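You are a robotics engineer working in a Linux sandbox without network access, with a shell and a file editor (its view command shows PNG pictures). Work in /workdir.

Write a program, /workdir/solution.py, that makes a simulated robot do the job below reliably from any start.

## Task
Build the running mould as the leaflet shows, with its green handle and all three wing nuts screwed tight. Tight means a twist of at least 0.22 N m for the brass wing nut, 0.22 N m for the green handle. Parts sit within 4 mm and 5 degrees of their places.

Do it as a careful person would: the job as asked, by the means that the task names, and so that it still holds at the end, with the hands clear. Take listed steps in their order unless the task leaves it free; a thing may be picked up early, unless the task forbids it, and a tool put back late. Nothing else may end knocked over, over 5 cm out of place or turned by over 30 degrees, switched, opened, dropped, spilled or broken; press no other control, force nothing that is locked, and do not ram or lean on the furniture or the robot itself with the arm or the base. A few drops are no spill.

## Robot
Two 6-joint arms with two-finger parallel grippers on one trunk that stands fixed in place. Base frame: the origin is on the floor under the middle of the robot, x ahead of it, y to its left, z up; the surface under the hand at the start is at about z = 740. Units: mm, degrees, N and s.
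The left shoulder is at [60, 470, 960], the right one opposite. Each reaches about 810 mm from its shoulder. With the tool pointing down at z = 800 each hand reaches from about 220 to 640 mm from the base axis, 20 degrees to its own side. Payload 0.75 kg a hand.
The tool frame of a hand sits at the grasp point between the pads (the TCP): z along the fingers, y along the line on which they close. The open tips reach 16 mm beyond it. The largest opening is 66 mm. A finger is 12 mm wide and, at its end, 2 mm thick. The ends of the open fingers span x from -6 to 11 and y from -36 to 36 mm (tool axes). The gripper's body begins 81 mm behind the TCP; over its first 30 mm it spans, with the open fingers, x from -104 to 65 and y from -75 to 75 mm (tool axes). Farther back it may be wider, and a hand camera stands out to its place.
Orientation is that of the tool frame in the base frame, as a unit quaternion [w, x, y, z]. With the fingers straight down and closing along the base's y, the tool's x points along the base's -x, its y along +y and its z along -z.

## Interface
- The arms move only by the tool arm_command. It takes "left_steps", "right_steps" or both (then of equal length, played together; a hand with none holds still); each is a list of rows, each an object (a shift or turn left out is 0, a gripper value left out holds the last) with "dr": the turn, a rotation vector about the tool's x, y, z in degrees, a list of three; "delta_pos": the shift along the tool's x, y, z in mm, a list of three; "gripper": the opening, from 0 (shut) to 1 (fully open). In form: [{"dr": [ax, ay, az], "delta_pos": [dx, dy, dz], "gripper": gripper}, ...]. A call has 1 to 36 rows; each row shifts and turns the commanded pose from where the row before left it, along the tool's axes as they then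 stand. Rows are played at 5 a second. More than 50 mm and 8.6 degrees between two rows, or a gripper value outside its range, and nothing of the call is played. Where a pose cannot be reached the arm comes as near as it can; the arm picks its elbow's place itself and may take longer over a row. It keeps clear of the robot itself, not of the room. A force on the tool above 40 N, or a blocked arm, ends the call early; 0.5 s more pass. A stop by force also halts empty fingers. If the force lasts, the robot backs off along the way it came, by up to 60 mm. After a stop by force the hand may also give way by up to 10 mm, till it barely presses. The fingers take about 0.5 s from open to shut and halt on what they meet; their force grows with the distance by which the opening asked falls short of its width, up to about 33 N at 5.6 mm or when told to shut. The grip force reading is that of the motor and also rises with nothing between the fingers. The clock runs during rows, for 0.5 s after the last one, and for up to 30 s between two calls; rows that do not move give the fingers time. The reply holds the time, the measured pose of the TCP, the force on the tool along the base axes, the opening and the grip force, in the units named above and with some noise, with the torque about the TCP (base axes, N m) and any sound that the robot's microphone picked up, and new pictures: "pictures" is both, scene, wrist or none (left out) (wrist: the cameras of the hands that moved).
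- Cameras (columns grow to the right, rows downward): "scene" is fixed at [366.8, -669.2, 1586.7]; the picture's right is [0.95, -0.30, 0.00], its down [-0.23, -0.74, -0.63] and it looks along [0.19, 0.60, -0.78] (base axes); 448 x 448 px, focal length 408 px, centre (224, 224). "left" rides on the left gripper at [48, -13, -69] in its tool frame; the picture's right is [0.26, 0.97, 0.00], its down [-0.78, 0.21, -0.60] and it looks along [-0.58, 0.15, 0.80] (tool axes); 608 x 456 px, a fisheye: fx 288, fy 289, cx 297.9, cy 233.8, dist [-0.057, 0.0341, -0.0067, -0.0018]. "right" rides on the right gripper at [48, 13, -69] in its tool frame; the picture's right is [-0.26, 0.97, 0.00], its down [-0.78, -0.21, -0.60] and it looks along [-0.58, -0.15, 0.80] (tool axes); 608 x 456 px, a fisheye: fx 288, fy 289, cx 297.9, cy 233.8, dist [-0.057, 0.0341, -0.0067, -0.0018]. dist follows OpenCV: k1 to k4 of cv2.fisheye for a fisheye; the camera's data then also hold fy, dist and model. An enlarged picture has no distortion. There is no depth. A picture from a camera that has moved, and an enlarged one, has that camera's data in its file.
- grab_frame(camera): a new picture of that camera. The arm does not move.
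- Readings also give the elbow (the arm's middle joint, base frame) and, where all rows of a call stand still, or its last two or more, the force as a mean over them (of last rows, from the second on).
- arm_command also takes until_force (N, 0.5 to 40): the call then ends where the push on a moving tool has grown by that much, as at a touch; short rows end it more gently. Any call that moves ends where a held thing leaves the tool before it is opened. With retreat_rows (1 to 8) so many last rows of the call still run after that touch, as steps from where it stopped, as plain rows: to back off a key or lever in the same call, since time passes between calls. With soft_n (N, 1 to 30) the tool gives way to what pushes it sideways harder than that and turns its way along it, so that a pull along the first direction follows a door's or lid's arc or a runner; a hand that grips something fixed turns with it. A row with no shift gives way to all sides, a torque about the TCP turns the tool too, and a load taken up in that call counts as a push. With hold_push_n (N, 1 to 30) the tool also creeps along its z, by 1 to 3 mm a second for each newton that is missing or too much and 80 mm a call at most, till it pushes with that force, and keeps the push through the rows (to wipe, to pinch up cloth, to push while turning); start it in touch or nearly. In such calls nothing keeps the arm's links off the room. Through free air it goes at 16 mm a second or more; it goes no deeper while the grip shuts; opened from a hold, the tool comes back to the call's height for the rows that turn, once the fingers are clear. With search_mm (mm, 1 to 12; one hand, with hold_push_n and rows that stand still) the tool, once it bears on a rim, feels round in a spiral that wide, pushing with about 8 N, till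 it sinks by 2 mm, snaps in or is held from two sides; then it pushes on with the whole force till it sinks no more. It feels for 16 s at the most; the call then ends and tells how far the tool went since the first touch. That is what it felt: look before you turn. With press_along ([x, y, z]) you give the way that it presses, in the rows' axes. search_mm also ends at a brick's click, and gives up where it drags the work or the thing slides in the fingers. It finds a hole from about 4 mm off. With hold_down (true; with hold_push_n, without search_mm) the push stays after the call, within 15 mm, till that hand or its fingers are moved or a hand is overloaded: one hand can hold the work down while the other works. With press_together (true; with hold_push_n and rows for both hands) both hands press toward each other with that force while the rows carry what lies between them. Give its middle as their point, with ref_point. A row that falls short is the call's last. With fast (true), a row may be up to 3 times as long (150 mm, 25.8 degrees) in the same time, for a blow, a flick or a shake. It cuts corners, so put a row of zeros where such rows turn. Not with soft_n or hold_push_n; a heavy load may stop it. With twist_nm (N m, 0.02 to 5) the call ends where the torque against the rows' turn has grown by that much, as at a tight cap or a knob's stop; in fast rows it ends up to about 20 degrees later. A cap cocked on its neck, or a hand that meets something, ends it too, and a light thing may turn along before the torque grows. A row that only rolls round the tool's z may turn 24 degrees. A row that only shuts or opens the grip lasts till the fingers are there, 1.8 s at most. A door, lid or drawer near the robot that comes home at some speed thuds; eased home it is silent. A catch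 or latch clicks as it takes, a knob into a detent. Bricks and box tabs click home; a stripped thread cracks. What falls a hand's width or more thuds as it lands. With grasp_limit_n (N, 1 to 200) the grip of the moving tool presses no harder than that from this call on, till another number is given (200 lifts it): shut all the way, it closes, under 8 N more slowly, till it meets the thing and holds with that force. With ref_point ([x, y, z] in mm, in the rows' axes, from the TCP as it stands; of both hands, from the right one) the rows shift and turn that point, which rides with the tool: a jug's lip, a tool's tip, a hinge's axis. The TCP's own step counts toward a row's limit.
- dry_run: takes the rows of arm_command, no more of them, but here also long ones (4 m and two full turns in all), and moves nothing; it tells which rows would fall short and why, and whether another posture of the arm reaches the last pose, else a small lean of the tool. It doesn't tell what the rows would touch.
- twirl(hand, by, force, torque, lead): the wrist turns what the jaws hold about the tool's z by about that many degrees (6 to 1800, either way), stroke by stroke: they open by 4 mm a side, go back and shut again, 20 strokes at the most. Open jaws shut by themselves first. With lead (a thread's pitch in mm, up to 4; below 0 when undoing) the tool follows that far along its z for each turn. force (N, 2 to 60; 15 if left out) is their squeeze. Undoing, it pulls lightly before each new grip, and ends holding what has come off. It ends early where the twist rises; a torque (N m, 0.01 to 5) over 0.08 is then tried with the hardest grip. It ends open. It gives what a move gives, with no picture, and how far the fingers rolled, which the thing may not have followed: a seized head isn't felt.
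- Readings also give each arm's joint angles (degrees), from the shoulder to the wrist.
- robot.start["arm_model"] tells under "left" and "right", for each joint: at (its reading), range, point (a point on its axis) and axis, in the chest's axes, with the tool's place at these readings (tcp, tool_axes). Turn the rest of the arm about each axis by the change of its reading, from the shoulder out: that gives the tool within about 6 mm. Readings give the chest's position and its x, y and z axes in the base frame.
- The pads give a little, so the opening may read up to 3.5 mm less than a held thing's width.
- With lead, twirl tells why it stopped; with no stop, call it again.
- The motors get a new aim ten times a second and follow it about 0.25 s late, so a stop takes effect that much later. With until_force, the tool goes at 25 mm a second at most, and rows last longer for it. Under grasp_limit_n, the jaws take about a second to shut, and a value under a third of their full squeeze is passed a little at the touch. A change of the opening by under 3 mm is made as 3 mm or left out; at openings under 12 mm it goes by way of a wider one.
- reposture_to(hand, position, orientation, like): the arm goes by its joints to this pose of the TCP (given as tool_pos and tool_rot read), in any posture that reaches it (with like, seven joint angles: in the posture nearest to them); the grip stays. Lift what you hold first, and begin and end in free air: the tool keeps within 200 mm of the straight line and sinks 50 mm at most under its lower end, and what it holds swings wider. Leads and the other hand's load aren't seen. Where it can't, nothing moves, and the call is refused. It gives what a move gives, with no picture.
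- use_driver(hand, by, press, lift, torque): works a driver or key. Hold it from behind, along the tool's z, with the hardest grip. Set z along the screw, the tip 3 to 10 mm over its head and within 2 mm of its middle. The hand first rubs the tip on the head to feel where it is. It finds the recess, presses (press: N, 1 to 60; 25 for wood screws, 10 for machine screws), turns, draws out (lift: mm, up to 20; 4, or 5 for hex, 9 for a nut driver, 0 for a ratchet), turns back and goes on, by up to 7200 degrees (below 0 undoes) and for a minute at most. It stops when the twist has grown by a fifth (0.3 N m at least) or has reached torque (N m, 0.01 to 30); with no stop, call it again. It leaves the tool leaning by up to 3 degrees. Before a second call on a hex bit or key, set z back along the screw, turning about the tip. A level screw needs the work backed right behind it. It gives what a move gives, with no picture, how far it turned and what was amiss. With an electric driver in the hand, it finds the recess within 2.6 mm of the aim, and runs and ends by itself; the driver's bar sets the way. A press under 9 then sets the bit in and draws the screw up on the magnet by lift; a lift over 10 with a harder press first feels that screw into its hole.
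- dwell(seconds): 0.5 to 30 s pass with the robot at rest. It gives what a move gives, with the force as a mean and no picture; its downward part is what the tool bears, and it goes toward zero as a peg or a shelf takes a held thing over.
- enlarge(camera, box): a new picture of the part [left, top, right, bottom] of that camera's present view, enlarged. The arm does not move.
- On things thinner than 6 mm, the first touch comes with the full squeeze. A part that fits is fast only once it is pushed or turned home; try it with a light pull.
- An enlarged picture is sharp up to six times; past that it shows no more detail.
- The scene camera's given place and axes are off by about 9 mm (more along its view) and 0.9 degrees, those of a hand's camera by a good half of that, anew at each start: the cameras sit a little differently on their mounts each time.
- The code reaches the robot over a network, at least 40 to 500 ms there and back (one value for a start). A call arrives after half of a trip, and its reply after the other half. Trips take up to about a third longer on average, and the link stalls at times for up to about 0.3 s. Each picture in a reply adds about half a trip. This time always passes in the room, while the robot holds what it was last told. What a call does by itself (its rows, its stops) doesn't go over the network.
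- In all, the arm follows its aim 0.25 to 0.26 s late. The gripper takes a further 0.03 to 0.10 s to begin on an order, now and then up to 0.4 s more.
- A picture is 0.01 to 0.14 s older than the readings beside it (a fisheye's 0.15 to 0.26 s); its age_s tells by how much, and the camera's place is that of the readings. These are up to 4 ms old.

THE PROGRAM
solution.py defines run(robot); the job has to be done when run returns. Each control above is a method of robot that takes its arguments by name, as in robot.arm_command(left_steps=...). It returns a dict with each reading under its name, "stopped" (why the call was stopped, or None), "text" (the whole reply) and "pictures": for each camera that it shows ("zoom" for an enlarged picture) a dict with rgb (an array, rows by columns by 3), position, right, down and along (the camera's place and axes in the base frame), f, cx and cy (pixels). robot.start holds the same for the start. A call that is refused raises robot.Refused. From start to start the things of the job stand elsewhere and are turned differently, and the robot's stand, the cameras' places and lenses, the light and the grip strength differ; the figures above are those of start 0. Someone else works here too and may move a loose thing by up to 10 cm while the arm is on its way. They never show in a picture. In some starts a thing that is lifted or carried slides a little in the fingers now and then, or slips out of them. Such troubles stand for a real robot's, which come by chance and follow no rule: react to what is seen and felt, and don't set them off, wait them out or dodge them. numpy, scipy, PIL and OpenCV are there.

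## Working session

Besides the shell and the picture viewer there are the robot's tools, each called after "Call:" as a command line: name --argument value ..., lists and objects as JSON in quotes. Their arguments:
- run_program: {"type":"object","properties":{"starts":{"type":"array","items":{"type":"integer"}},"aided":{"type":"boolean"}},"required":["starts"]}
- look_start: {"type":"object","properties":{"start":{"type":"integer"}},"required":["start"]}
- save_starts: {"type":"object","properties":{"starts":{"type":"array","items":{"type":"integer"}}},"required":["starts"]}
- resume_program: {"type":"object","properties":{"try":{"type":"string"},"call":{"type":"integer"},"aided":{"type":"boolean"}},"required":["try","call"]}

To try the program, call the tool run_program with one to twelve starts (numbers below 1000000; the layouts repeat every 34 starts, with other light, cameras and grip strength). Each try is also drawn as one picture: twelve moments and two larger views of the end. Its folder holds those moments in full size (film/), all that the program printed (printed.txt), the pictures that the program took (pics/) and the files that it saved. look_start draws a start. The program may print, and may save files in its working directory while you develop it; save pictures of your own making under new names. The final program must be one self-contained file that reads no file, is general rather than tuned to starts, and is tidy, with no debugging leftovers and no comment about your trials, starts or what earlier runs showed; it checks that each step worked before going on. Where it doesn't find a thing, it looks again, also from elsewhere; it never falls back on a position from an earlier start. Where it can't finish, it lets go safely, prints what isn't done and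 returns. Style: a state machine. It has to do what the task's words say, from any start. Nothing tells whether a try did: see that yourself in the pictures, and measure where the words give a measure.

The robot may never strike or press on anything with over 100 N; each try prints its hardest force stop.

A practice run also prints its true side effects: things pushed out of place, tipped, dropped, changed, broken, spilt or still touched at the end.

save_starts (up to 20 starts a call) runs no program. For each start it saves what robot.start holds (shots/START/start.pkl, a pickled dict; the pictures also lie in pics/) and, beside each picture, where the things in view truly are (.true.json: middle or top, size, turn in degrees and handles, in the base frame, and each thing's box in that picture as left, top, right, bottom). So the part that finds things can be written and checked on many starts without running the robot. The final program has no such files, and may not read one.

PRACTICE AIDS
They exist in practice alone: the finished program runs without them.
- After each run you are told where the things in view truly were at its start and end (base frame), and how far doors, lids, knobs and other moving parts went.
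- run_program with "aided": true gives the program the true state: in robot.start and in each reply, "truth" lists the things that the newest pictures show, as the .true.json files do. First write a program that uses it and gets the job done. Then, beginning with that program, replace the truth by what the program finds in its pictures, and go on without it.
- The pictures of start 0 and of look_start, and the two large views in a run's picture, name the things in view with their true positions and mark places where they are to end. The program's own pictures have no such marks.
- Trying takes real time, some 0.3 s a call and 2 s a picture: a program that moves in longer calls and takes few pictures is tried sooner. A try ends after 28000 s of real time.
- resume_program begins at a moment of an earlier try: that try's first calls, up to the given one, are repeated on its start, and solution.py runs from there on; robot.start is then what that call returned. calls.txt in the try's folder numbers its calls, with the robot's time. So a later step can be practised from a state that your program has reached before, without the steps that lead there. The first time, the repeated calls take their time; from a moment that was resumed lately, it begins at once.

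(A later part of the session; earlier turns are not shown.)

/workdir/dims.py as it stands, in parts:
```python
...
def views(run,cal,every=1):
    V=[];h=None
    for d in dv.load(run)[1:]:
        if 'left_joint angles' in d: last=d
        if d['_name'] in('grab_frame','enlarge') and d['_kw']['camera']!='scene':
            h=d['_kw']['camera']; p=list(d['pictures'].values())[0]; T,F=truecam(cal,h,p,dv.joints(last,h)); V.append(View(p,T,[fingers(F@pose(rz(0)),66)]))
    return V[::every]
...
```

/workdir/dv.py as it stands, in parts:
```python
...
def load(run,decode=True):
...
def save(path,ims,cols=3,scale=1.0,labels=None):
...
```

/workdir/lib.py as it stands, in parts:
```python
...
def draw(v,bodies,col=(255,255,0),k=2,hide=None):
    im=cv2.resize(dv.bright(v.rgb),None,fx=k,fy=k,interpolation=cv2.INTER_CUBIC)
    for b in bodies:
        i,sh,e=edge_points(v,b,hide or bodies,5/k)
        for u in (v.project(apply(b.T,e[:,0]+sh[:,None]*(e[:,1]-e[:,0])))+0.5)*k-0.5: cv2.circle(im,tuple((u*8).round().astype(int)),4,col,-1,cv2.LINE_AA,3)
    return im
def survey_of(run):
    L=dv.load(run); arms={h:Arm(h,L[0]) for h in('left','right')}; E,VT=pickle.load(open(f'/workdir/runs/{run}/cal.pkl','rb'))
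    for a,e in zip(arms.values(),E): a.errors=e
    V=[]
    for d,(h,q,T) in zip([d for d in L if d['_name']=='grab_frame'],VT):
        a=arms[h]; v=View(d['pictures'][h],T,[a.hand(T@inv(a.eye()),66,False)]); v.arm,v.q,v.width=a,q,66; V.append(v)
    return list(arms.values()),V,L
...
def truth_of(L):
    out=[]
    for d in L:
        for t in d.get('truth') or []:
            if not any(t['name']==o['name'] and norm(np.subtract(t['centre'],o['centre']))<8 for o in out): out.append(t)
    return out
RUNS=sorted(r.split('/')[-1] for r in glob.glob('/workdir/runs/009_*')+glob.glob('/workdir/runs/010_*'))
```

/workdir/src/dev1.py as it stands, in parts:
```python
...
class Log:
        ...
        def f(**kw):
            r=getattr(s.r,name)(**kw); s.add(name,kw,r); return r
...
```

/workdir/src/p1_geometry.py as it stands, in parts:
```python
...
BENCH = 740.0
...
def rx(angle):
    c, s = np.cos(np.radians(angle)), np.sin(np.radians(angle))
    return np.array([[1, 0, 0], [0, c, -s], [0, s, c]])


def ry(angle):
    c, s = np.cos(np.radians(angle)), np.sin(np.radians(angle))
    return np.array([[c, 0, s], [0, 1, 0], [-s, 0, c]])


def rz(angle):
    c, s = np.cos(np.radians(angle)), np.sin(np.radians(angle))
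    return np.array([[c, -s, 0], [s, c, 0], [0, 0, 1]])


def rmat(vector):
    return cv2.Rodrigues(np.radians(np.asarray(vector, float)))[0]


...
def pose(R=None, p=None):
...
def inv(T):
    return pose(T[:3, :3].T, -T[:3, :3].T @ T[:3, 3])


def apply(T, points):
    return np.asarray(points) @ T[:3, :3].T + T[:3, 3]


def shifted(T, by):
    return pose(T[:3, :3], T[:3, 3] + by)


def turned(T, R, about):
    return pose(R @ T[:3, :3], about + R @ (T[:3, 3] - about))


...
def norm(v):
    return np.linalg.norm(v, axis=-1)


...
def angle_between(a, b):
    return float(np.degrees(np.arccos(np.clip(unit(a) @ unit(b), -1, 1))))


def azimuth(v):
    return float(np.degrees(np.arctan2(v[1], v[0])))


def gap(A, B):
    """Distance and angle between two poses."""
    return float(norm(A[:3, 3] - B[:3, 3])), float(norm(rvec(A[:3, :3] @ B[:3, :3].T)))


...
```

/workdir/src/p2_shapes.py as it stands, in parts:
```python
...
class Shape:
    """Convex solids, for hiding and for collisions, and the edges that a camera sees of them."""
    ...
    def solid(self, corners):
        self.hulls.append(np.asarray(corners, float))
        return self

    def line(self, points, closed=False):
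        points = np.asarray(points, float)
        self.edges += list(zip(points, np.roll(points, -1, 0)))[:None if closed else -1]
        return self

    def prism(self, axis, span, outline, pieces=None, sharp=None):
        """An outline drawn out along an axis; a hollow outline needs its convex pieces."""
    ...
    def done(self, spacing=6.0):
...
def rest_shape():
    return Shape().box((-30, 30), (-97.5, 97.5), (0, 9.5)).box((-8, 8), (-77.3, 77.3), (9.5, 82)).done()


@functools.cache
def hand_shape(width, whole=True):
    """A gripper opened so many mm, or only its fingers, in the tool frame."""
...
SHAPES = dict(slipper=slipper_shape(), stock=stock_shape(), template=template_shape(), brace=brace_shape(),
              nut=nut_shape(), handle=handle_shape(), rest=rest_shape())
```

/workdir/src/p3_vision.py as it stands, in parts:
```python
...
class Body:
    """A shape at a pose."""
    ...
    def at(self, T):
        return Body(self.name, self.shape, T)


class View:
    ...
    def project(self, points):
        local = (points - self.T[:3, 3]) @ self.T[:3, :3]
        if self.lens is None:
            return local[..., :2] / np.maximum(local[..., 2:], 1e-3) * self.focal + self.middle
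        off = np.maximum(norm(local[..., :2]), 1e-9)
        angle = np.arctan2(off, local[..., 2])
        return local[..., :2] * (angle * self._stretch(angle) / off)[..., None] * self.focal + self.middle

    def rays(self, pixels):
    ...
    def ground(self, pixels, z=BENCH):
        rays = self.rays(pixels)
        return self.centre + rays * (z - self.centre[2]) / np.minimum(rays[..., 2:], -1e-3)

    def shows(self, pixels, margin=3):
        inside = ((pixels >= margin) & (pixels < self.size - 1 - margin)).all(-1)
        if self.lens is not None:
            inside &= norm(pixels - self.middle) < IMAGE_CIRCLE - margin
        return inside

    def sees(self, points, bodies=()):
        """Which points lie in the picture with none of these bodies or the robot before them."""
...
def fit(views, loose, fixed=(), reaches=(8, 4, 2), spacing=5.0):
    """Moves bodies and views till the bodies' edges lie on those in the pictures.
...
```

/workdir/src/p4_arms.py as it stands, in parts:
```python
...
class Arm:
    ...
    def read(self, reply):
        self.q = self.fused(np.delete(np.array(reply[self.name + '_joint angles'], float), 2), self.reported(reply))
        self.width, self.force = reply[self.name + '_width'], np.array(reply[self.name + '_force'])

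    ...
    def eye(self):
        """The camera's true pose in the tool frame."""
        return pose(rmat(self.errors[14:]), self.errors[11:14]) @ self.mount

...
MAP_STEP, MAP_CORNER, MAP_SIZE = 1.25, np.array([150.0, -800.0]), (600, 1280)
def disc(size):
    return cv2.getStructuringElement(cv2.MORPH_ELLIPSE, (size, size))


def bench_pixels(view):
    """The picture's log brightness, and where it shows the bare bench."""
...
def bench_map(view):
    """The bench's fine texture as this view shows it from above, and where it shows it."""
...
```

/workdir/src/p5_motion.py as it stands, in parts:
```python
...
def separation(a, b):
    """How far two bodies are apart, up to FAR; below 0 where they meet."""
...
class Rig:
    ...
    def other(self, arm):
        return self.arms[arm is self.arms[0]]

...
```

View /workdir/tmp/a.png

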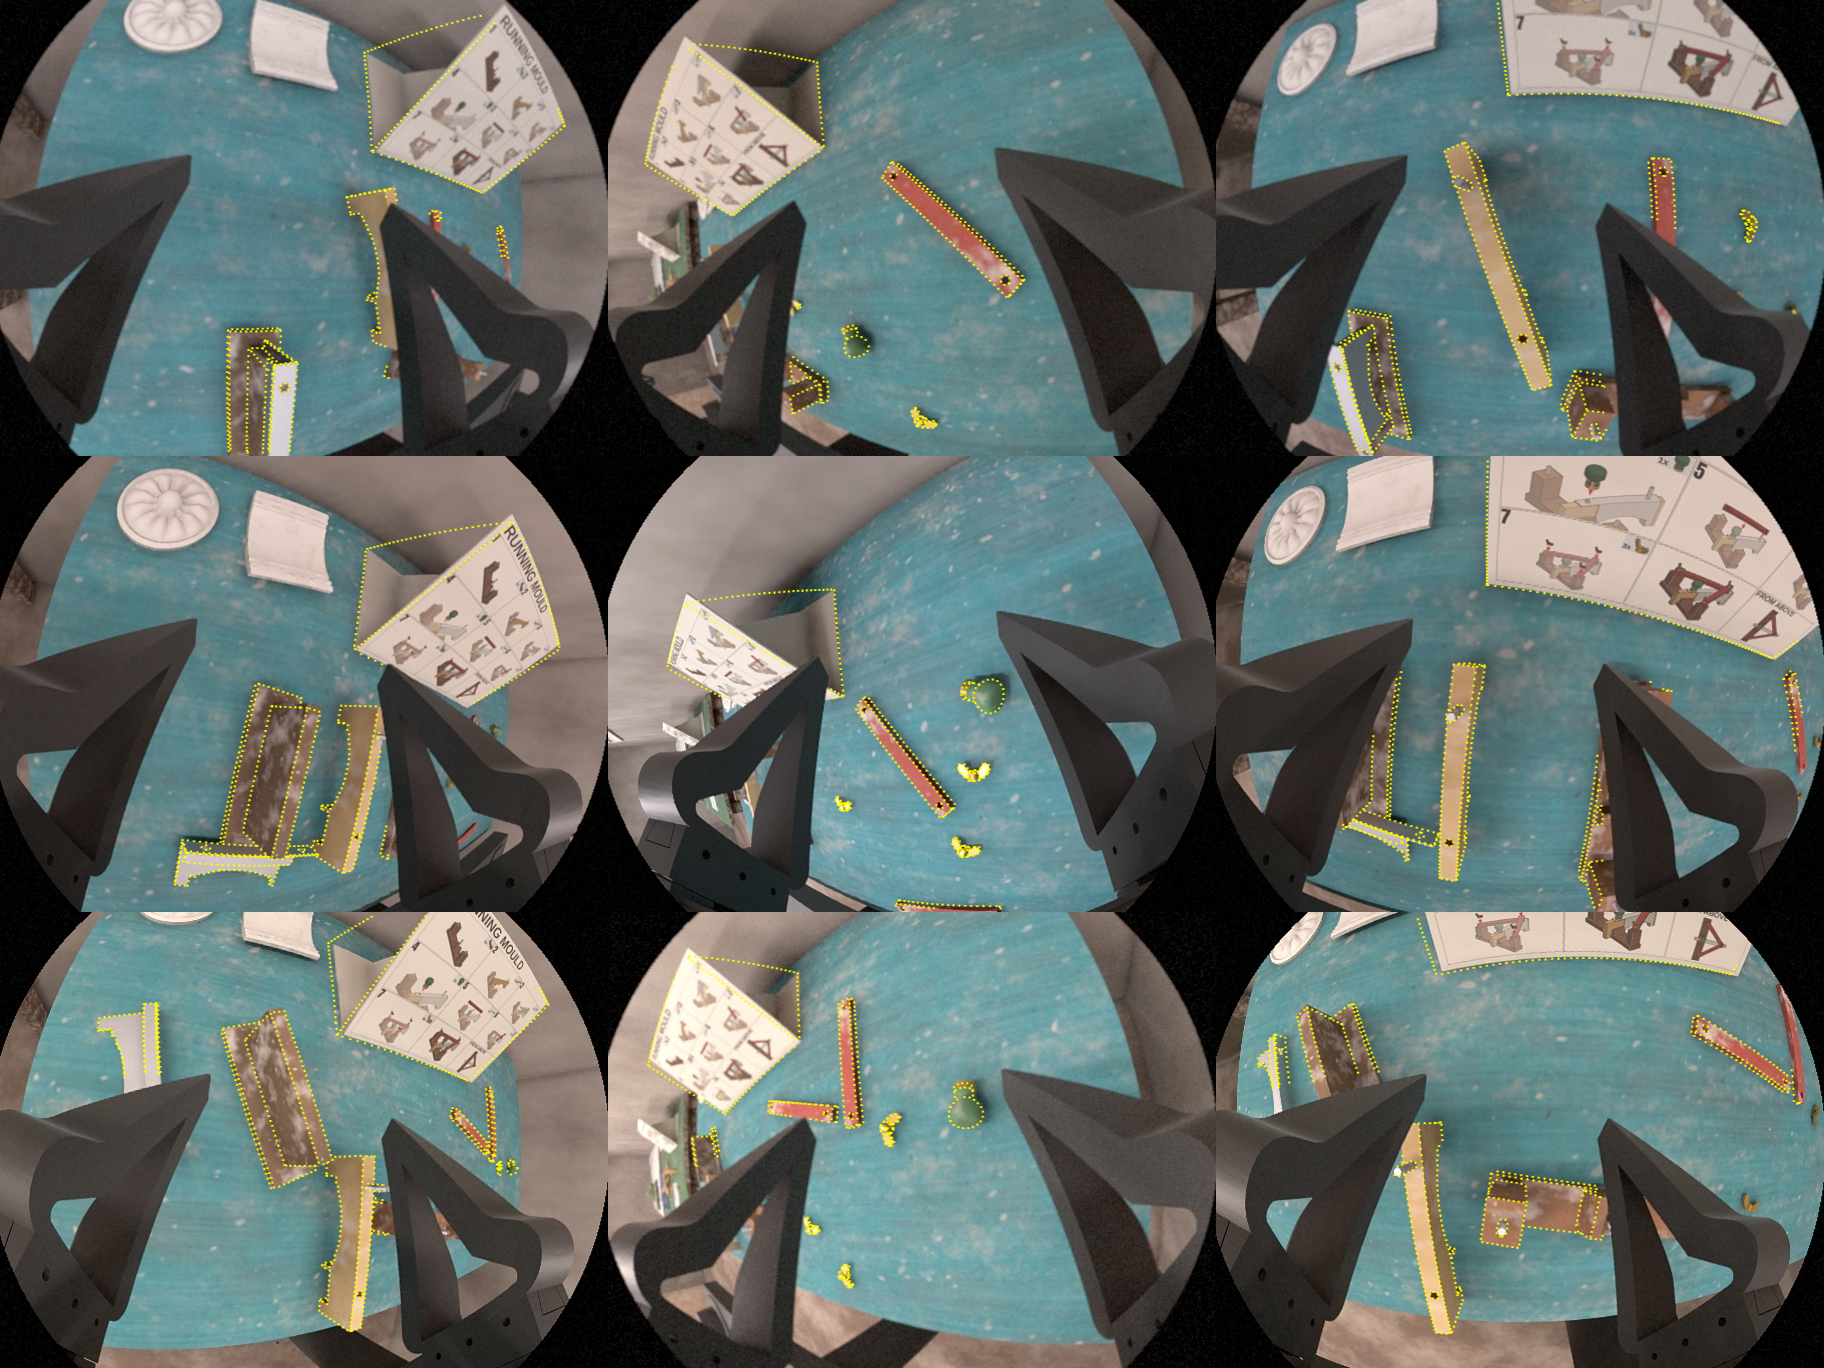

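```bash
cd /workdir; export OMP_NUM_THREADS=1 OPENBLAS_NUM_THREADS=1; cat > tmp/t.py <<'E'
from lib import *
def mask(v,b):
    m=np.zeros(v.size[::-1],np.uint8)
    if angle_between(b.centre-v.centre,v.T[:3,2])>75 and b.shape.radius>1 and b.name not in('left','right'): return m
    for h in b.shape.hulls:
        P=np.vstack([h]+[(h[:,None]*s+h[None]*(1-s)).reshape(-1,3) for s in ((.5,.25) if len(h)<20 else ())])
        cv2.fillConvexPoly(m,cv2.convexHull(v.project(apply(b.T,P)).round().astype(np.int32)),1)
    return m
D={}; rng=np.random.default_rng(0); LS=Shape().prism(0,(-210,210),[(-96.5,0),(28,265),(30,0)]).done(15)
for run in RUNS:
    A,V,L=survey_of(run); B=[Body(n,SHAPES[n],T) for n,T in pickle.load(open(f'tmp/gt_{run}.pkl','rb'))]
    t=[t for t in truth_of(L) if t['name']=='leaflet'][0]; B.append(Body('leaflet',LS,pose(rz(t['yaw']),t['centre'][:2]+[740])))
    refs=[]
    for v in V:
        I=np.log(cv2.GaussianBlur(v.rgb.astype(np.float32),(0,0),0.7)+6); be=bench_pixels(v)[1]; ref=np.median(I[be],0); I=I-ref; refs.append(ref)
        M=[mask(v,b) for b in B]; F=mask(v,v.blinds[0]); tot=sum(cv2.dilate(m,disc(5)) for m in M)+2*cv2.dilate(F,disc(9))
        pix=np.moveaxis(np.mgrid[:456,:608][::-1],0,2).astype(float); ins=v.shows(pix); g=v.ground(pix)
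        for b,m in list(zip(B,M))+[(None,None)]:
            if b is None: k='bench'; s=(tot==0)&ins&(g[...,0]>300)&(g[...,0]<700)&(abs(g[...,1])<500)
            else: k=b.name; s=(cv2.erode(m,disc(3))>0)&(tot==1)&ins
            P=I[s]
            if len(P): D.setdefault(k,[]).append(P[rng.choice(len(P),min(len(P),300))])
    refs=np.array(refs); print(run,np.exp(refs[:11].mean(0))-6,refs[:11].std(0),np.exp(refs[11:].mean(0))-6)
D={k:np.vstack(v) for k,v in D.items()}; pickle.dump(D,open('tmp/col.pkl','wb'))
ims=[];lab=[]
for k,P in D.items():
    a=P[:,0]-P[:,1]; b=P[:,1]-P[:,2]; l=P[:,1]; two=[]
    for y,r in ((b,(-0.4,1.6)),(l,(-2,1.5))):
        H=np.histogram2d(y,a,(150,200),(r,(-0.5,2.0)))[0][::-1]; im=cv2.applyColorMap((255*np.log1p(H)/np.log1p(H.max())).astype(np.uint8),cv2.COLORMAP_INFERNO)[...,::-1].copy()
        for x in np.arange(0,2,.5): cv2.line(im,(int((x+.5)*80),0),(int((x+.5)*80),150),(0,90,0))
        for y_ in np.arange(-2,2,.5): Y_=int((r[1]-y_)/(r[1]-r[0])*150); cv2.line(im,(0,Y_),(200,Y_),(0,160,0) if y_==0 else (0,70,0))
        two.append(im)
    ims.append(np.vstack(two)); lab.append(k)
dv.save('tmp/a.png',ims,5,1.5,lab)
E
python tmp/t.py
```

```text
009_start0 [ 59.07 103.08 113.71] [0.04 0.04 0.04] [ 56.03 101.79 117.03]
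009_start1 [ 55.63  95.76 103.69] [0.05 0.05 0.05] [ 60.15  98.45 101.37]
010_start11 [ 58.97 100.1  105.46] [0.06 0.07 0.07] [ 59.52 100.99 111.45]
010_start13 [54.37 94.25 98.43] [0.06 0.06 0.06] [ 60.54  99.54 101.12]
010_start17 [58.16 95.44 99.27] [0.05 0.06 0.06] [ 66.23 112.31 120.91]
010_start20 [ 49.09  89.47 102.46] [0.08 0.09 0.09] [ 65.11 122.01 142.96]
010_start24 [ 57.04  95.49 105.63] [0.04 0.05 0.05] [ 59.31 105.81 116.21]
010_start27 [ 67.57 101.72 105.  ] [0.02 0.03 0.03] [ 51.82  89.41 100.93]
010_start3 [ 61.3  108.94 117.43] [0.04 0.05 0.05] [ 66.35 107.22 111.92]
010_start30 [ 62.2  107.37 113.33] [0.07 0.08 0.08] [ 63.9  104.95 107.62]
010_start33 [53.86 93.4  98.74] [0.05 0.06 0.06] [ 56.29  98.63 104.7 ]
010_start5 [ 59.82 104.72 113.96] [0.08 0.08 0.08] [ 62.6  108.39 114.98]
010_start7 [ 75.34 119.07 123.44] [0.05 0.05 0.06] [ 70.11 117.67 126.72]
010_start9 [ 69.46 113.1  113.28] [0.06 0.07 0.07] [ 74.78 119.9  121.85]
```

View /workdir/tmp/a.png

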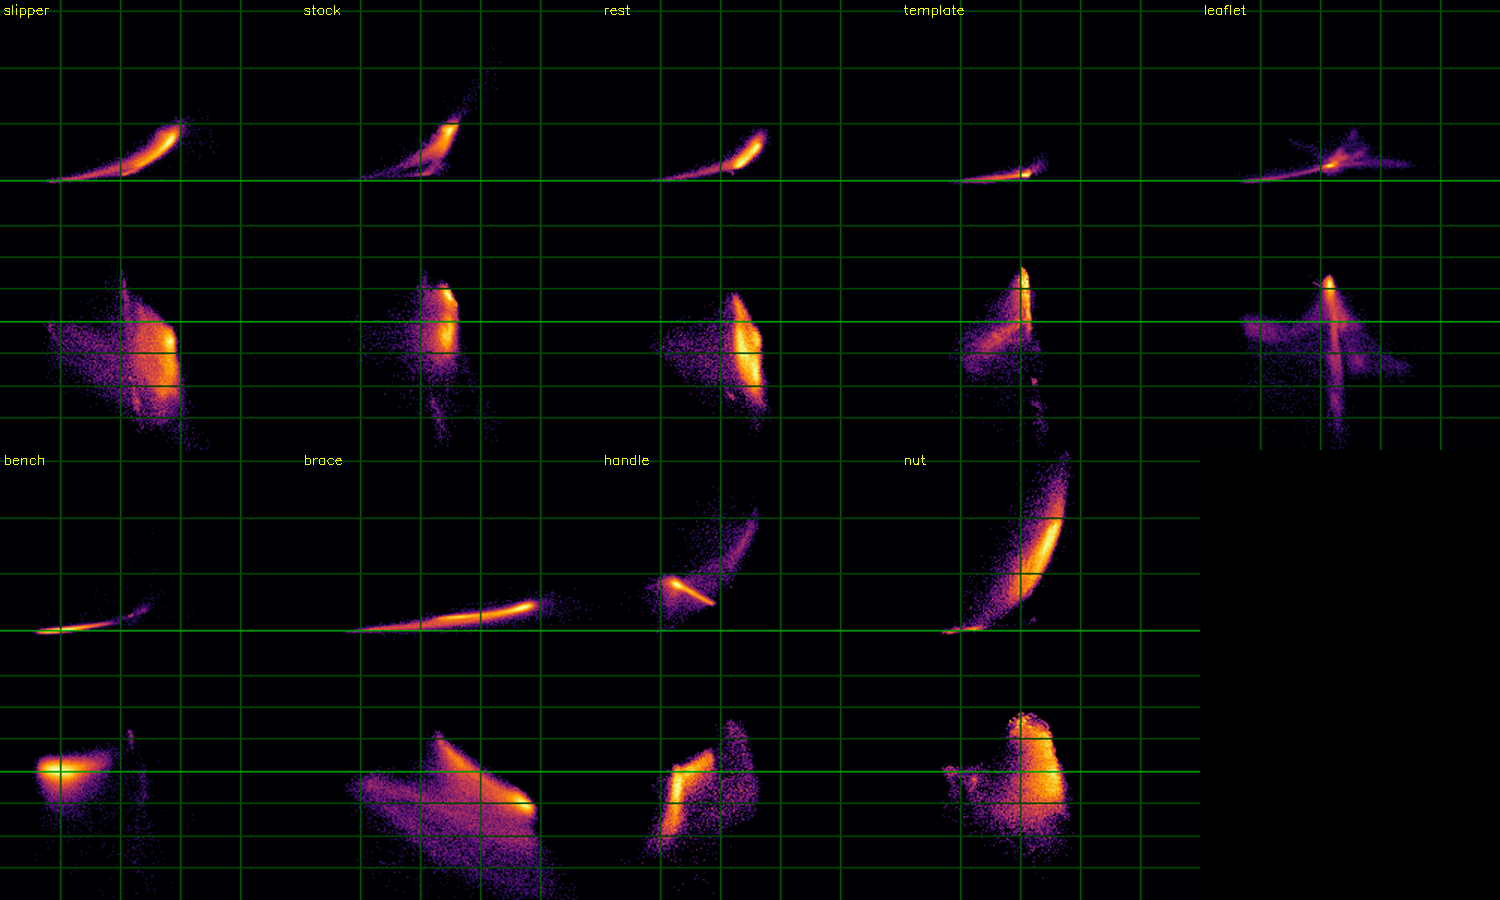

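```bash
cd /workdir; export OMP_NUM_THREADS=1 OPENBLAS_NUM_THREADS=1; python - <<'E'
s=open('src/p2_shapes.py').read()
s=s.replace('''@functools.cache
def hand_shape''','''def leaflet_shape():
    return Shape().prism(0, (-210, 210), [(-96.5, 0), (29, 267), (31, 265), (-94, 0)]).done(12)


@functools.cache
def hand_shape''').replace("rest=rest_shape())","rest=rest_shape(), leaflet=leaflet_shape())")
open('src/p2_shapes.py','w').write(s)
E
cat > src/p6_finding.py <<'E'
# ---------------------------------------------------------------- finding things

WHOLE_BENCH = (np.array([170.0, -680.0]), np.array([830.0, 680.0]))
ON_BENCH = np.array([10, 10, 0.4, 0.5, 0.5, 15])
ANYHOW = np.array([10, 10, 6, 8, 8, 15])
LIES = dict(
    slipper=[(np.eye(3), 0)], rest=[(np.eye(3), 0)], leaflet=[(np.eye(3), 0)],
    stock=[(np.eye(3), 0), (ry(90), 0), (ry(-90), 0)],
    brace=[(np.eye(3), 0), (rx(90), 0)],
    nut=[(rx(90), -0.5), (np.eye(3), 0)],
    handle=[(rx(77), 0), (np.eye(3), 0)],
    template=[(ry(roll), 0) for roll in (-69, 90, 180, -25, 0, 25, 55, 125, -45, -90, -125)] + [(np.eye(3), 12), (ry(-75), 8)])


def ramp(value, low, high):
    return np.clip((value - low) / (high - low), 0, 1)


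def colours(view):
    """For each kind of thing, how much each pixel looks like it; the bench's colour is the measure."""
    if 'colours' not in view.cache:
        light = np.log(cv2.GaussianBlur(view.rgb.astype(np.float32), (0, 0), 0.7) + 6)
        bench = bench_pixels(view)[1]
        red, green, blue = np.moveaxis(light - (np.median(light[bench], 0) if bench.sum() > 2000 else np.log([66, 108, 115])), 2, 0)
        warm, yellow = (red - green).astype(np.float32), (green - blue).astype(np.float32)
        brace = ramp(warm - yellow, 0.6, 0.76)
        stock = ramp(yellow - warm, -0.48, -0.38) * ramp(yellow, 0.18, 0.28) * ramp(warm, 0.45, 0.6) * ramp(green, -0.7, -0.4)
        wood = ramp(warm, 0.55, 0.65) * ramp(yellow, 0.08, 0.16) * (1 - brace) * (1 - 0.7 * stock)
        nut = ramp(yellow - 0.5 * warm, 0.02, 0.2) * ramp(warm, 0.25, 0.45)
        found = dict(
            brace=brace, stock=stock, slipper=wood, rest=wood, nut=nut,
            handle=ramp(yellow, 0.15, 0.27) * ramp(warm, 0.5, 0.35),
            template=np.maximum(ramp(warm, 0.3, 0.48), ramp(warm - green, 0.4, 0.6)) * ramp(yellow, 0.17, 0.1)
            * ramp(warm, 0.72, 0.6) * ramp(green, -0.9, -0.6),
            leaflet=ramp(warm, 0.35, 0.5) * ramp(green, 0, 0.3),
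            bench=ramp(warm, 0.45, 0.25) * ramp(yellow, 0.2, 0.1) * ramp(warm - green, 0.6, 0.4))
        view.cache['colours'] = {name: (255 * image).astype(np.uint8) for name, image in found.items()}
    return view.cache['colours']


def open_pixels(view, bodies):
    """Where a picture shows the room with neither the robot nor these bodies in the way."""
    pixels = np.moveaxis(np.mgrid[2:view.size[1]:4, 2:view.size[0]:4][::-1], 0, 2) - 0.5
    ends = view.centre + 900 * view.rays(pixels).reshape(-1, 3)
    free = view.sees(ends, bodies).reshape(pixels.shape[:2]).astype(np.uint8)
    return cv2.resize(cv2.erode(free, disc(3)), tuple(view.size), interpolation=cv2.INTER_NEAREST)


def colour_volume(views, name, corner, cells, step, known):
    """For each cell of a grid: the share of the views that show the thing's colour there, not the bench."""
    points = (np.moveaxis(np.indices(cells), 0, 3) * step + corner).reshape(cells[0], -1, 3).astype(np.float32)
    shown, against = np.zeros((2,) + points.shape[:2], np.float32)
    for view in views:
        evidence = np.dstack([colours(view)[name], colours(view)['bench']]) * open_pixels(view, known)[..., None]
        seen = cv2.remap(evidence, view.project(points).astype(np.float32), None, cv2.INTER_LINEAR)
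        weight = ramp(norm(points - view.centre), 800, 300) / 255
        shown, against = shown + weight * seen[..., 0], against + weight * seen[..., 1]
    return (shown / (shown + 2 * against + 0.1 + 0.03 * len(views))).reshape(cells)


@functools.cache
def probes(name):
    """Points within a thing's shape, and points just outside it."""
    shape = SHAPES[name]
    rim = np.clip(shape.radius / 6, 4, 12)
    points = shape.centre + np.random.default_rng(0).uniform(-1, 1, (40000, 3)) * (shape.half + 2 * rim)
    distance = shape.distance(points)
    return points[distance < 0][:120], points[(distance > 0.6 * rim) & (distance < 1.4 * rim)][:120]


def resting(shape, R, place, lift=0.0):
    """The pose of a shape that is turned by R and lies on the bench with its middle over a place."""
    p = np.append(place[:2], 0) - R @ shape.centre
    return pose(R, [p[0], p[1], BENCH + lift - (shape.corners @ R[2]).min()])


def guesses(views, name, region, known, most):
    """The poses on the bench that best match where the thing's colour is seen."""
    shape, (inner, outer) = SHAPES[name], probes(name)
    step = 3.0 if shape.radius < 40 else 4.0 if shape.radius < 200 else 12.0
    tall = max(resting(shape, R, Z)[2, 3] - BENCH + (shape.corners @ R[2]).max() + lift for R, lift in LIES[name])
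    corner = np.append(region[0] - shape.radius - 20, BENCH + 1.5)
    cells = tuple(np.ceil(np.append(region[1] + shape.radius + 20 - corner[:2], tall + 14) / step).astype(int) + 1)
    volume = colour_volume(views, name, corner, cells, step, known)
    span = int(min(shape.radius / 2, 30) / step)
    near = cv2.dilate(cv2.blur(volume.max(2), (3, 3)), disc(2 * span + 1))
    places = np.argwhere(near[::2, ::2] > max(0.6 * near.max() if shape.radius > 40 else 0, 0.25)) * 2
    places = places[((places * step + corner[:2] >= region[0]) & (places * step + corner[:2] <= region[1])).all(1)]
    strides, volume, found = np.array([cells[1] * cells[2], cells[2], 1]), volume.ravel(), []
    for (R, lift), yaw in itertools.product(LIES[name], range(0, 360, 24 if shape.radius < 40 else 5)):
        T, score = resting(shape, rz(yaw) @ R, np.zeros(2), lift), 0
        for points, weight in ((inner, 1), (outer, -0.6)):
            offsets = np.rint((apply(T, points) - [0, 0, corner[2]]) / step).astype(int)
            offsets = offsets[(offsets[:, 2] >= 0) & (offsets[:, 2] < cells[2])] @ strides
            score = score + weight * volume.take(places[:, :1] * strides[0] + places[:, 1:] * strides[1] + offsets, mode='clip').mean(1)
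        for index in np.argsort(-score)[:12]:
            found.append((score[index], shifted(T, np.append(places[index] * step + corner[:2], 0))))
    chosen = []
    for score, T in sorted(found, key=lambda f: -f[0]):
        if len(chosen) == most or score < 0.12:
            break
        if all(norm(apply(T, inner[:12]) - apply(other, inner[:12])).mean() > 2.5 * step for other in chosen):
            chosen.append(T)
    return chosen


def nearest_views(views, body, known, most):
    """The views that show most of a body, and largest."""
    points = apply(body.T, probes(body.name)[0][:30])
    worth = [view.sees(points, known).mean() / norm(view.centre - body.centre) for view in views]
    return [views[i] for i in np.argsort(worth)[::-1][:most] if worth[i] > 0]


def colour_share(views, body, known):
    """Of what the views show where the body is taken to be: the share that has its colour."""
    points, shares = apply(body.T, probes(body.name)[0]), []
    for view in views:
        column, row = np.rint(view.project(points[view.sees(points, known)])).astype(int).T
        shares.append((colours(view)[body.name][row, column] + 255.0 - colours(view)['bench'][row, column]) / 510)
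    return float(np.concatenate(shares + [[0]]).mean())


def slack_of(name):
    return ANYHOW if name == 'template' else np.array([10, 10, 1, 4, 4, 15]) if name in ('nut', 'handle') else ON_BENCH


def refine(views, body, known, reaches=(8, 4, 2), slack=None):
    """Fits the body to the views; returns how well they agree with it, from 0 to 1."""
    edges, count = fit(views, {body: slack_of(body.name) if slack is None else slack}, known, reaches)[body]
    return edges * count / (count + 3) * colour_share(views, body, known)


def find(views, name, known, count=1, region=WHOLE_BENCH):
    """Up to count things of this name, apart from the known ones; the best first."""
    scored = []
    for T in guesses(views, name, region, known, 8 + 6 * count):
        body = Body(name, SHAPES[name], T)
        scored.append((refine(nearest_views(views, body, known, 4), body, known), body))
    for score, body in sorted(scored, key=lambda s: -s[0])[:2 * count]:
        for yaw in (180,) if name == 'slipper' else (-40, 40, 180) if name in ('nut', 'handle') else ():
            twin = body.at(turned(body.T, rz(yaw), body.centre))
            scored.append((refine(nearest_views(views, twin, known, 4), twin, known), twin))
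    found = []
    for score, body in sorted(scored, key=lambda s: -s[0]):
        if len(found) < count and score > 0.3 and all(separation(body, other) > -3 for other in found + known):
            body.score = refine(nearest_views(views, body, known, 7), body, known, (4, 2, 2))
            found.append(body)
    return found


E
cat > tdet.py <<'E'
from lib import *
for run in sys.argv[1:] or RUNS:
    A,V,L=survey_of(run); G=[Body(n,SHAPES[n],T) for n,T in pickle.load(open(f'tmp/gt_{run}.pkl','rb'))]
    t=[t for t in truth_of(L) if t['name']=='leaflet'][0]; G.append(Body('leaflet',SHAPES['leaflet'],pose(rz(t['yaw']),t['centre'][:2]+[740])))
    K=[]; out=[]
    for n,c in (('leaflet',1),('stock',1),('slipper',1),('rest',1),('brace',2),('template',1),('handle',1),('nut',3)):
        t0=time.time(); F=find(V,n,K,c,(np.array([600.,-400]),np.array([950.,400])) if n=='leaflet' else WHOLE_BENCH); K+=F; s=n[:5]+f'[{time.time()-t0:.0f}s]'
        for b in F:
            g=min((g for g in G if g.name==n),key=lambda g:norm(g.centre-b.centre)); d=norm(g.centre-b.centre)
            a=angle_between(g.T[:3,2],b.T[:3,2]) if n in('nut','handle') else gap(g.T,b.T)[1]
            if n in('brace','rest'): a=min(a,abs(180-a))
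            s+=f' {b.score:.2f}'+(f'!({d:.0f},{a:.0f})' if d>(1.5 if n!='leaflet' else 12) or a>4 else '')
        out.append(s+(' MISSING' if len(F)<c else ''))
    print(run[4:],' '.join(out),flush=True); pickle.dump([(b.name,b.T) for b in K],open(f'tmp/det_{run}.pkl','wb'))
E
time timeout 500 python tdet.py 009_start0 010_start17
```

```text
start0 leafl[1s] MISSING stock[6s] 0.80 slipp[7s] 0.74 rest[5s] MISSING brace[2s] 0.85 0.84 templ[10s] 0.78 handl[5s] 0.52!(3,6) nut[4s] 0.75 0.76 0.77
start17 leafl[1s] MISSING stock[6s] 0.83 slipp[7s] 0.74 rest[5s] 0.71!(5,0) brace[2s] 0.84 0.83 templ[11s] 0.62 handl[5s] 0.45!(3,10) nut[4s] 0.73 0.74 0.74
real	1m19.051s
user	1m14.612s
sys	0m6.333s
```

```bash
cd /workdir; export OMP_NUM_THREADS=1 OPENBLAS_NUM_THREADS=1; cat > tmp/t.py <<'E'
from lib import *
run='009_start0'
A,V,L=survey_of(run); G=[Body(n,SHAPES[n],T) for n,T in pickle.load(open(f'tmp/gt_{run}.pkl','rb'))]
t=[t for t in truth_of(L) if t['name']=='leaflet'][0]; G.append(Body('leaflet',SHAPES['leaflet'],pose(rz(t['yaw']),t['centre'][:2]+[740])))
K=[g for g in G if g.name in('stock','slipper')]
for n,reg in (('leaflet',(np.array([600.,-400]),np.array([950.,400]))),('rest',WHOLE_BENCH)):
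    g=[g for g in G if g.name==n][0]; print(n,g.centre,azimuth(g.T[:3,0]),refine(nearest_views(V,g,K,4),g,K),colour_share(nearest_views(V,g,K,4),g,K),g.centre)
    for T in guesses(V,n,reg,K,8):
        b=Body(n,SHAPES[n],T); c=b.centre; print(c,azimuth(T[:3,0]),round(refine(nearest_views(V,b,K,4),b,K,(16,12,8,4,2)),2),b.centre)
E
python tmp/t.py
```

```text
leaflet [783.85 -61.25 873.5 ] -79.0 0.5214899334049602 0.8876868953386106 [790.14 -58.21 873.77]
[683.12 -52.88 873.5 ] 90.0 0.19 [682.92 -51.76 873.5 ]
[779.12 -76.88 873.5 ] 55.0 0.16 [779.25 -85.24 873.51]
[803.12 -28.88 873.5 ] -85.00000000000001 0.18 [794.54 -31.28 873.33]
[ 707.12 -100.88  873.5 ] 105.00000000000001 0.15 [ 699.99 -107.93  873.47]
[ 779.12 -100.88  873.5 ] 85.0 0.15 [ 782.2  -107.38  873.48]
[779.12 -52.88 873.5 ] 140.0 0.15 [779.9  -53.94 873.51]
[803.12  19.12 873.5 ] -64.99999999999999 0.2 [805.05  10.64 873.41]
[755.12 -76.88 873.5 ] 130.0 0.21 [757.17 -75.95 873.5 ]
rest [457.78 308.98 781.44] -93.28135196245104 0.3792461332284696 0.6451152768799827 [457.69 309.04 781.24]
[256.06 230.06 781.  ] 0.0 0.14 [255.21 226.61 781.  ]
[256.06 246.06 781.  ] 0.0 0.15 [255.96 250.19 781.02]
[256.06 214.06 781.  ] 0.0 0.14 [254.54 215.15 781.03]
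[ 256.06 -161.94  781.  ] 0.0 0.15 [ 256.88 -163.9   780.94]
[ 256.06 -105.94  781.  ] 0.0 0.13 [ 256.6  -105.64  780.98]
[ 256.06 -121.94  781.  ] 0.0 0.13 [ 256.76 -126.72  780.97]
[256.06 -25.94 781.  ] 0.0 0.15 [256.35 -27.2  781.13]
[456.06 318.06 781.  ] 90.0 0.31 [457.94 312.32 781.46]
```

```bash
cd /workdir; export OMP_NUM_THREADS=1 OPENBLAS_NUM_THREADS=1; python - <<'E'
s=open('src/p2_shapes.py').read()
s=s.replace('''    return Shape().prism(0, (-210, 210), [(-96.5, 0), (29, 267), (31, 265), (-94, 0)]).done(12)''','''    face = [(-210, -96.5, 0), (210, -96.5, 0), (210, 29, 267), (-210, 29, 267)]
    return Shape().line(face, True).solid(face + [(-210, 96.5, 0), (210, 96.5, 0)]).done(12)''')
open('src/p2_shapes.py','w').write(s)
s=open('src/p6_finding.py').read()
s=s.replace('''WHOLE_BENCH = (np.array([170.0, -680.0]), np.array([830.0, 680.0]))
''','')
s=s.replace('''def colour_volume(''','''def bench_outline(views):
    """The corners of the bench top, as far as the views show it."""
    shown = sum(bench_map(view)[1] for view in views) > 1.5
    shown = cv2.morphologyEx(shown.astype(np.uint8), cv2.MORPH_OPEN, disc(15))
    corners = cv2.convexHull(np.argwhere(shown).astype(np.int32))[:, 0] * MAP_STEP + MAP_CORNER
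    return Shape().solid(np.vstack([np.insert(corners, 2, z, 1) for z in (0, 2000)])).done(500)


def colour_volume(''')
s=s.replace('''    points = shape.centre + np.random.default_rng(0).uniform(-1, 1, (40000, 3)) * (shape.half + 2 * rim)
''','''    points = shape.centre + np.random.default_rng(0).uniform(-1, 1, (40000, 3)) * (shape.half + 2 * rim)
    if name == 'leaflet':
        points = points[(points[:, 2] > 0) & (points[:, 2] < 20) & (points[:, 1] < -50)]
''')
s=s.replace('''def guesses(views, name, region, known, most):''','''def guesses(views, name, region, bench, known, most):''')
s=s.replace('''    step = 3.0 if shape.radius < 40 else 4.0 if shape.radius < 200 else 12.0
    tall = max(resting(shape, R, Z)[2, 3] - BENCH + (shape.corners @ R[2]).max() + lift for R, lift in LIES[name])
''','''    step = 3.0 if shape.radius < 40 else 4.0
    tall = max(apply(resting(shape, R, Z, lift), inner)[:, 2].max() - BENCH for R, lift in LIES[name])
''')
s=s.replace('''    span = int(min(shape.radius / 2, 30) / step)
''','''    floor = np.insert(np.moveaxis(np.indices(cells[:2]), 0, 2).reshape(-1, 2) * step + corner[:2], 2, BENCH, 1)
    volume *= (bench.distance(floor) < 10).reshape(cells[0], cells[1], 1)
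    span = int(min(shape.radius / 2, 100 if name == 'leaflet' else 30) / step)
''')
s=s.replace("def find(views, name, known, count=1, region=WHOLE_BENCH):","def find(views, name, region, bench, known, count=1):").replace("guesses(views, name, region, known, 8","guesses(views, name, region, bench, known, 8")
s=s.replace("nearest_views(views, body, known, 4), body, known), body))","nearest_views(views, body, known, 4), body, known, (12, 8, 4, 2)), body))")
s=s.replace("ON_BENCH = np","WORK_AREA = np.array([[170.0, -680.0], [830.0, 680.0]])\nLEAFLET_AREA = np.array([[600.0, -450.0], [1000.0, 450.0]])\nON_BENCH = np",1)
open('src/p6_finding.py','w').write(s)
s=open('tdet.py').read()
s=s.replace("F=find(V,n,K,c,(np.array([600.,-400]),np.array([950.,400])) if n=='leaflet' else WHOLE_BENCH)","F=find(V,n,LEAFLET_AREA if n=='leaflet' else WORK_AREA,BE,K,c)").replace("K=[]; out=[]","K=[]; BE=bench_outline(V); out=[str(BE.corners.min(0)[:2].round())+str(BE.corners.max(0)[:2].round())]")
open('tdet.py','w').write(s)
E
(timeout 560 python tdet.py $(ls runs | grep -E '^0(09|10)' | head -7) > tmp/o1 2>&1 &  timeout 560 python tdet.py $(ls runs | grep -E '^0(09|10)' | tail -7) > tmp/o2 2>&1; wait); cat tmp/o1 tmp/o2 | sed 's/\[[0-9]*s\]//g'
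```

```text
start0 [ 275. -644.][899. 650.] leafl 0.66 stock 0.80 slipp 0.74 rest 0.36!(11,0) brace 0.85 0.84 templ 0.32!(364,122) handl 0.50!(3,5) nut 0.76 0.75 0.75
start1 [ 219. -649.][899. 645.] leafl 0.68 stock 0.75 slipp 0.67 rest MISSING brace 0.76 0.76 templ 0.74 handl 0.46!(2,6) nut 0.70 0.71 0.69
start11 [ 224. -492.][899. 799.] leafl 0.66 stock 0.87 slipp 0.72 rest 0.74 brace 0.85 0.85 templ 0.65 handl 0.45!(1,9) nut 0.71 0.72 0.74
start13 [ 219. -692.][899. 602.] leafl 0.66 stock 0.85 slipp 0.75 rest 0.77 brace 0.83 0.83 templ 0.66 handl 0.48!(4,2) nut 0.76 0.76 0.76
start17 [ 178. -646.][884. 646.] leafl 0.63 stock 0.83 slipp 0.74 rest 0.74 brace 0.84 0.83 templ 0.51!(3,2) handl 0.45!(2,10) nut 0.73 0.74 0.74
start20 [ 216. -544.][899. 752.] leafl 0.67 stock 0.82 slipp 0.71 rest 0.76 brace 0.84 0.83 templ 0.67 handl 0.51 nut 0.74 0.74 0.72
start24 [ 170. -558.][888. 740.] leafl 0.52!(20,2) stock 0.80 slipp 0.72 rest 0.74 brace 0.81!(10,0) 0.81!(10,0) templ 0.64 handl 0.51 nut 0.75 0.75 0.71!(6,105)
start27 [ 225. -698.][899. 596.] leafl 0.66 stock 0.73 slipp 0.69 rest 0.74 brace 0.85 0.84 templ 0.59 handl 0.49!(2,4) nut 0.73 0.72 0.71
start3 [ 270. -694.][899. 600.] leafl 0.74 stock 0.86 slipp 0.75 rest 0.76 brace 0.81 0.81 templ 0.65 handl 0.45!(2,7) nut 0.79 0.80 0.71
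start30 [ 220. -595.][899. 698.] leafl 0.63 stock 0.77 slipp 0.71 rest 0.78 brace 0.85 0.84 templ 0.68 handl 0.51 nut 0.74 0.73 0.73
start33 [ 268. -698.][899. 598.] leafl 0.67 stock 0.81 slipp 0.76 rest 0.78 brace 0.85 0.85 templ 0.61 handl 0.42!(2,3) nut 0.74 0.74 0.75
start5 [ 229. -742.][899. 550.] leafl 0.70!(14,2) stock 0.85 slipp 0.75 rest 0.74 brace 0.84 0.84 templ 0.67 handl 0.49!(4,22) nut 0.76!(11,56) 0.76!(11,56) 0.73!(7,27)
start7 [ 269. -646.][899. 646.] leafl 0.57 stock 0.81 slipp 0.76 rest 0.80!(5,0) brace 0.81 0.81 templ 0.64 handl 0.47!(4,5) nut 0.76 0.76 0.75
start9 [ 318. -604.][899. 691.] leafl 0.70 stock 0.85 slipp 0.72 rest 0.76 brace 0.80 0.80 templ 0.69 handl 0.49 nut 0.71 0.72 0.69
```

```bash
cd /workdir; export OMP_NUM_THREADS=1 OPENBLAS_NUM_THREADS=1; python - <<'E'
s=open('src/p6_finding.py').read()
a=s.index("    for score, body in sorted(scored, key=lambda s: -s[0])[:2 * count]:"); 
s=s[:a]+'''    found = []
    for score, body in sorted(scored, key=lambda s: -s[0]):
        if len(found) < count and score > 0.22 and not any(overlap(body, other) for other in found + known):
            body = polish(views, body, known + found)
            found += [body] if body.score > 0.38 else []
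    return sorted(found, key=lambda body: -body.score)


def overlap(body, other):
    return (other.shape.distance(apply(inv(other.T) @ body.T, probes(body.name)[0])) < 0).mean() > 0.25


def polish(views, body, known):
    """The best fit among a body's pose and the poses that are easily mistaken for it."""
    views = nearest_views(views, body, known, 6)
    if body.shape.radius < 40:
        twins = [turned(body.T, rz(yaw), body.centre) for yaw in range(0, 360, 45)]
    else:
        twins = [body.T] + [body.T @ pose(None, way * 6 * np.eye(3)[body.shape.half.argmax()]) for way in (-1, 1)]
        twins += [turned(T, rz(180), body.centre) for T in twins if body.name == 'slipper']
        twins += [turned(body.T, rmat(roll * body.T[:3, 1]), body.centre) for roll in (-10, 10) if body.name == 'template']
    twins = [body.at(T) for T in twins]
    for twin in twins:
        twin.score = refine(views, twin, known, (5, 3, 2, 2))
    return max(twins, key=lambda twin: twin.score)


'''
open('src/p6_finding.py','w').write(s)
s=open('tdet.py').read()
s=s.replace("('rest',1),('brace',2),('template',1)","('brace',2),('template',1),('rest',1)").replace("out=[str(BE.corners.min(0)[:2].round())+str(BE.corners.max(0)[:2].round())]","out=[]")
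open('tdet.py','w').write(s)
E
cat > rdet.sh <<'E'
R=($(ls runs | grep -E "${1:-^0(09|10)}")); n=$((${#R[@]}/2))
(python tdet.py ${R[@]:0:$n} > tmp/o1 2>&1 &  python tdet.py ${R[@]:$n} > tmp/o2 2>&1; wait); cat tmp/o1 tmp/o2 | sed 's/\[[0-9]*s\]//g'
E
bash rdet.sh
```

```text
start0 leafl 0.70 stock 0.79 slipp 0.74 brace 0.85 0.84 templ 0.81 rest MISSING handl 0.51!(4,5) nut 0.77 0.77 0.76
start1 leafl 0.65 stock 0.75 slipp 0.67 brace 0.76 0.73 templ 0.75 rest MISSING handl 0.49!(2,6) nut 0.71 0.70 0.69
start11 leafl 0.68 stock 0.88 slipp 0.72 brace 0.86 0.82 templ 0.66 rest 0.73 handl 0.45!(1,6) nut 0.75 0.73 0.72
start13 leafl 0.65 stock 0.86 slipp 0.74 brace 0.84 0.82 templ 0.64 rest 0.76 handl 0.49!(4,2) nut 0.77 0.76 0.76
start17 leafl 0.67 stock 0.83 slipp 0.74 brace 0.84 0.81 templ 0.58 rest 0.74 handl 0.44!(2,10) nut 0.75 0.73 0.72
start20 leafl 0.68 stock 0.82 slipp 0.72 brace 0.83 0.83 templ 0.67 rest 0.76 handl 0.50 nut 0.75 0.73 0.71
start24 leafl 0.60!(12,2) stock 0.81 slipp 0.72 brace 0.81!(10,0) 0.77 templ 0.63 rest 0.75 handl 0.49!(2,15) nut 0.76 0.73 0.72!(6,105)
start27 leafl 0.71 stock 0.71 slipp 0.70 brace 0.86 0.84 templ 0.58 rest 0.73 handl 0.49 nut 0.74 0.74 0.71
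start3 leafl 0.74 stock 0.85 slipp 0.75 brace 0.81 0.81 templ 0.65 rest 0.79 handl 0.46!(2,6) nut 0.79 0.72 0.69
start30 leafl 0.62 stock 0.77 slipp 0.71 brace 0.85 0.79 templ 0.65 rest 0.78 handl 0.48!(1,5) nut 0.77 0.73 0.69
start33 leafl 0.71 stock 0.81 slipp 0.76 brace 0.86 0.78 templ 0.60 rest 0.77 handl 0.42!(2,3) nut 0.77 0.75 0.75
start5 leafl 0.70!(14,2) stock 0.85 slipp 0.74 brace 0.84 0.82 templ 0.61 rest 0.76 handl 0.42!(7,38) nut 0.76!(11,56) 0.75!(7,27) 0.74!(2,6)
start7 leafl 0.64 stock 0.80 slipp 0.76 brace 0.82 0.82 templ 0.62 rest 0.80!(5,0) handl 0.48!(4,5) nut 0.78 0.77 0.71
start9 leafl 0.74 stock 0.85 slipp 0.73 brace 0.81 0.79 templ 0.69 rest 0.76 handl 0.49 nut 0.72 0.72 0.70
```

```bash
cd /workdir; export OMP_NUM_THREADS=1 OPENBLAS_NUM_THREADS=1; cat > tmp/t.py <<'E'
from lib import *
run='009_start1'
A,V,L=survey_of(run); G=[Body(n,SHAPES[n],T) for n,T in pickle.load(open(f'tmp/gt_{run}.pkl','rb'))]
K=[Body(n,SHAPES[n],T) for n,T in pickle.load(open(f'tmp/det_{run}.pkl','rb'))]; BE=bench_outline(V)
n='rest'; g=[g for g in G if g.name==n][0]; vs=nearest_views(V,g,K,4); print(g.centre,refine(vs,g,K),colour_share(vs,g,K),[overlap(g,k) for k in K])
for T in guesses(V,n,WORK_AREA,BE,K,5):
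    b=Body(n,SHAPES[n],T); c=b.centre; print(c,azimuth(T[:3,0]),round(refine(nearest_views(V,b,K,4),b,K,(12,8,4,2)),2),b.centre)
dv.save('tmp/a.png',[draw(v,[g],k=1.3,hide=K+[g]) for v in vs[:2]],2)
E
python tmp/t.py
```

```text
[362.73 394.02 781.93] 0.6615472185873413 0.9217282261741906 [np.False_, np.False_, np.False_, np.False_, np.False_, np.False_, np.False_, np.False_, np.False_, np.False_]
[536.06 646.06 781.  ] 90.0 0.09 [537.34 646.28 780.89]
[464.06 646.06 781.  ] 90.0 0.07 [462.44 644.36 780.91]
[488.06 646.06 781.  ] 90.0 0.07 [488.72 645.08 780.93]
[520.06 646.06 781.  ] 90.0 0.07 [520.38 645.96 780.92]
[424.06 646.06 781.  ] 90.0 0.1 [422.33 644.26 781.02]
```

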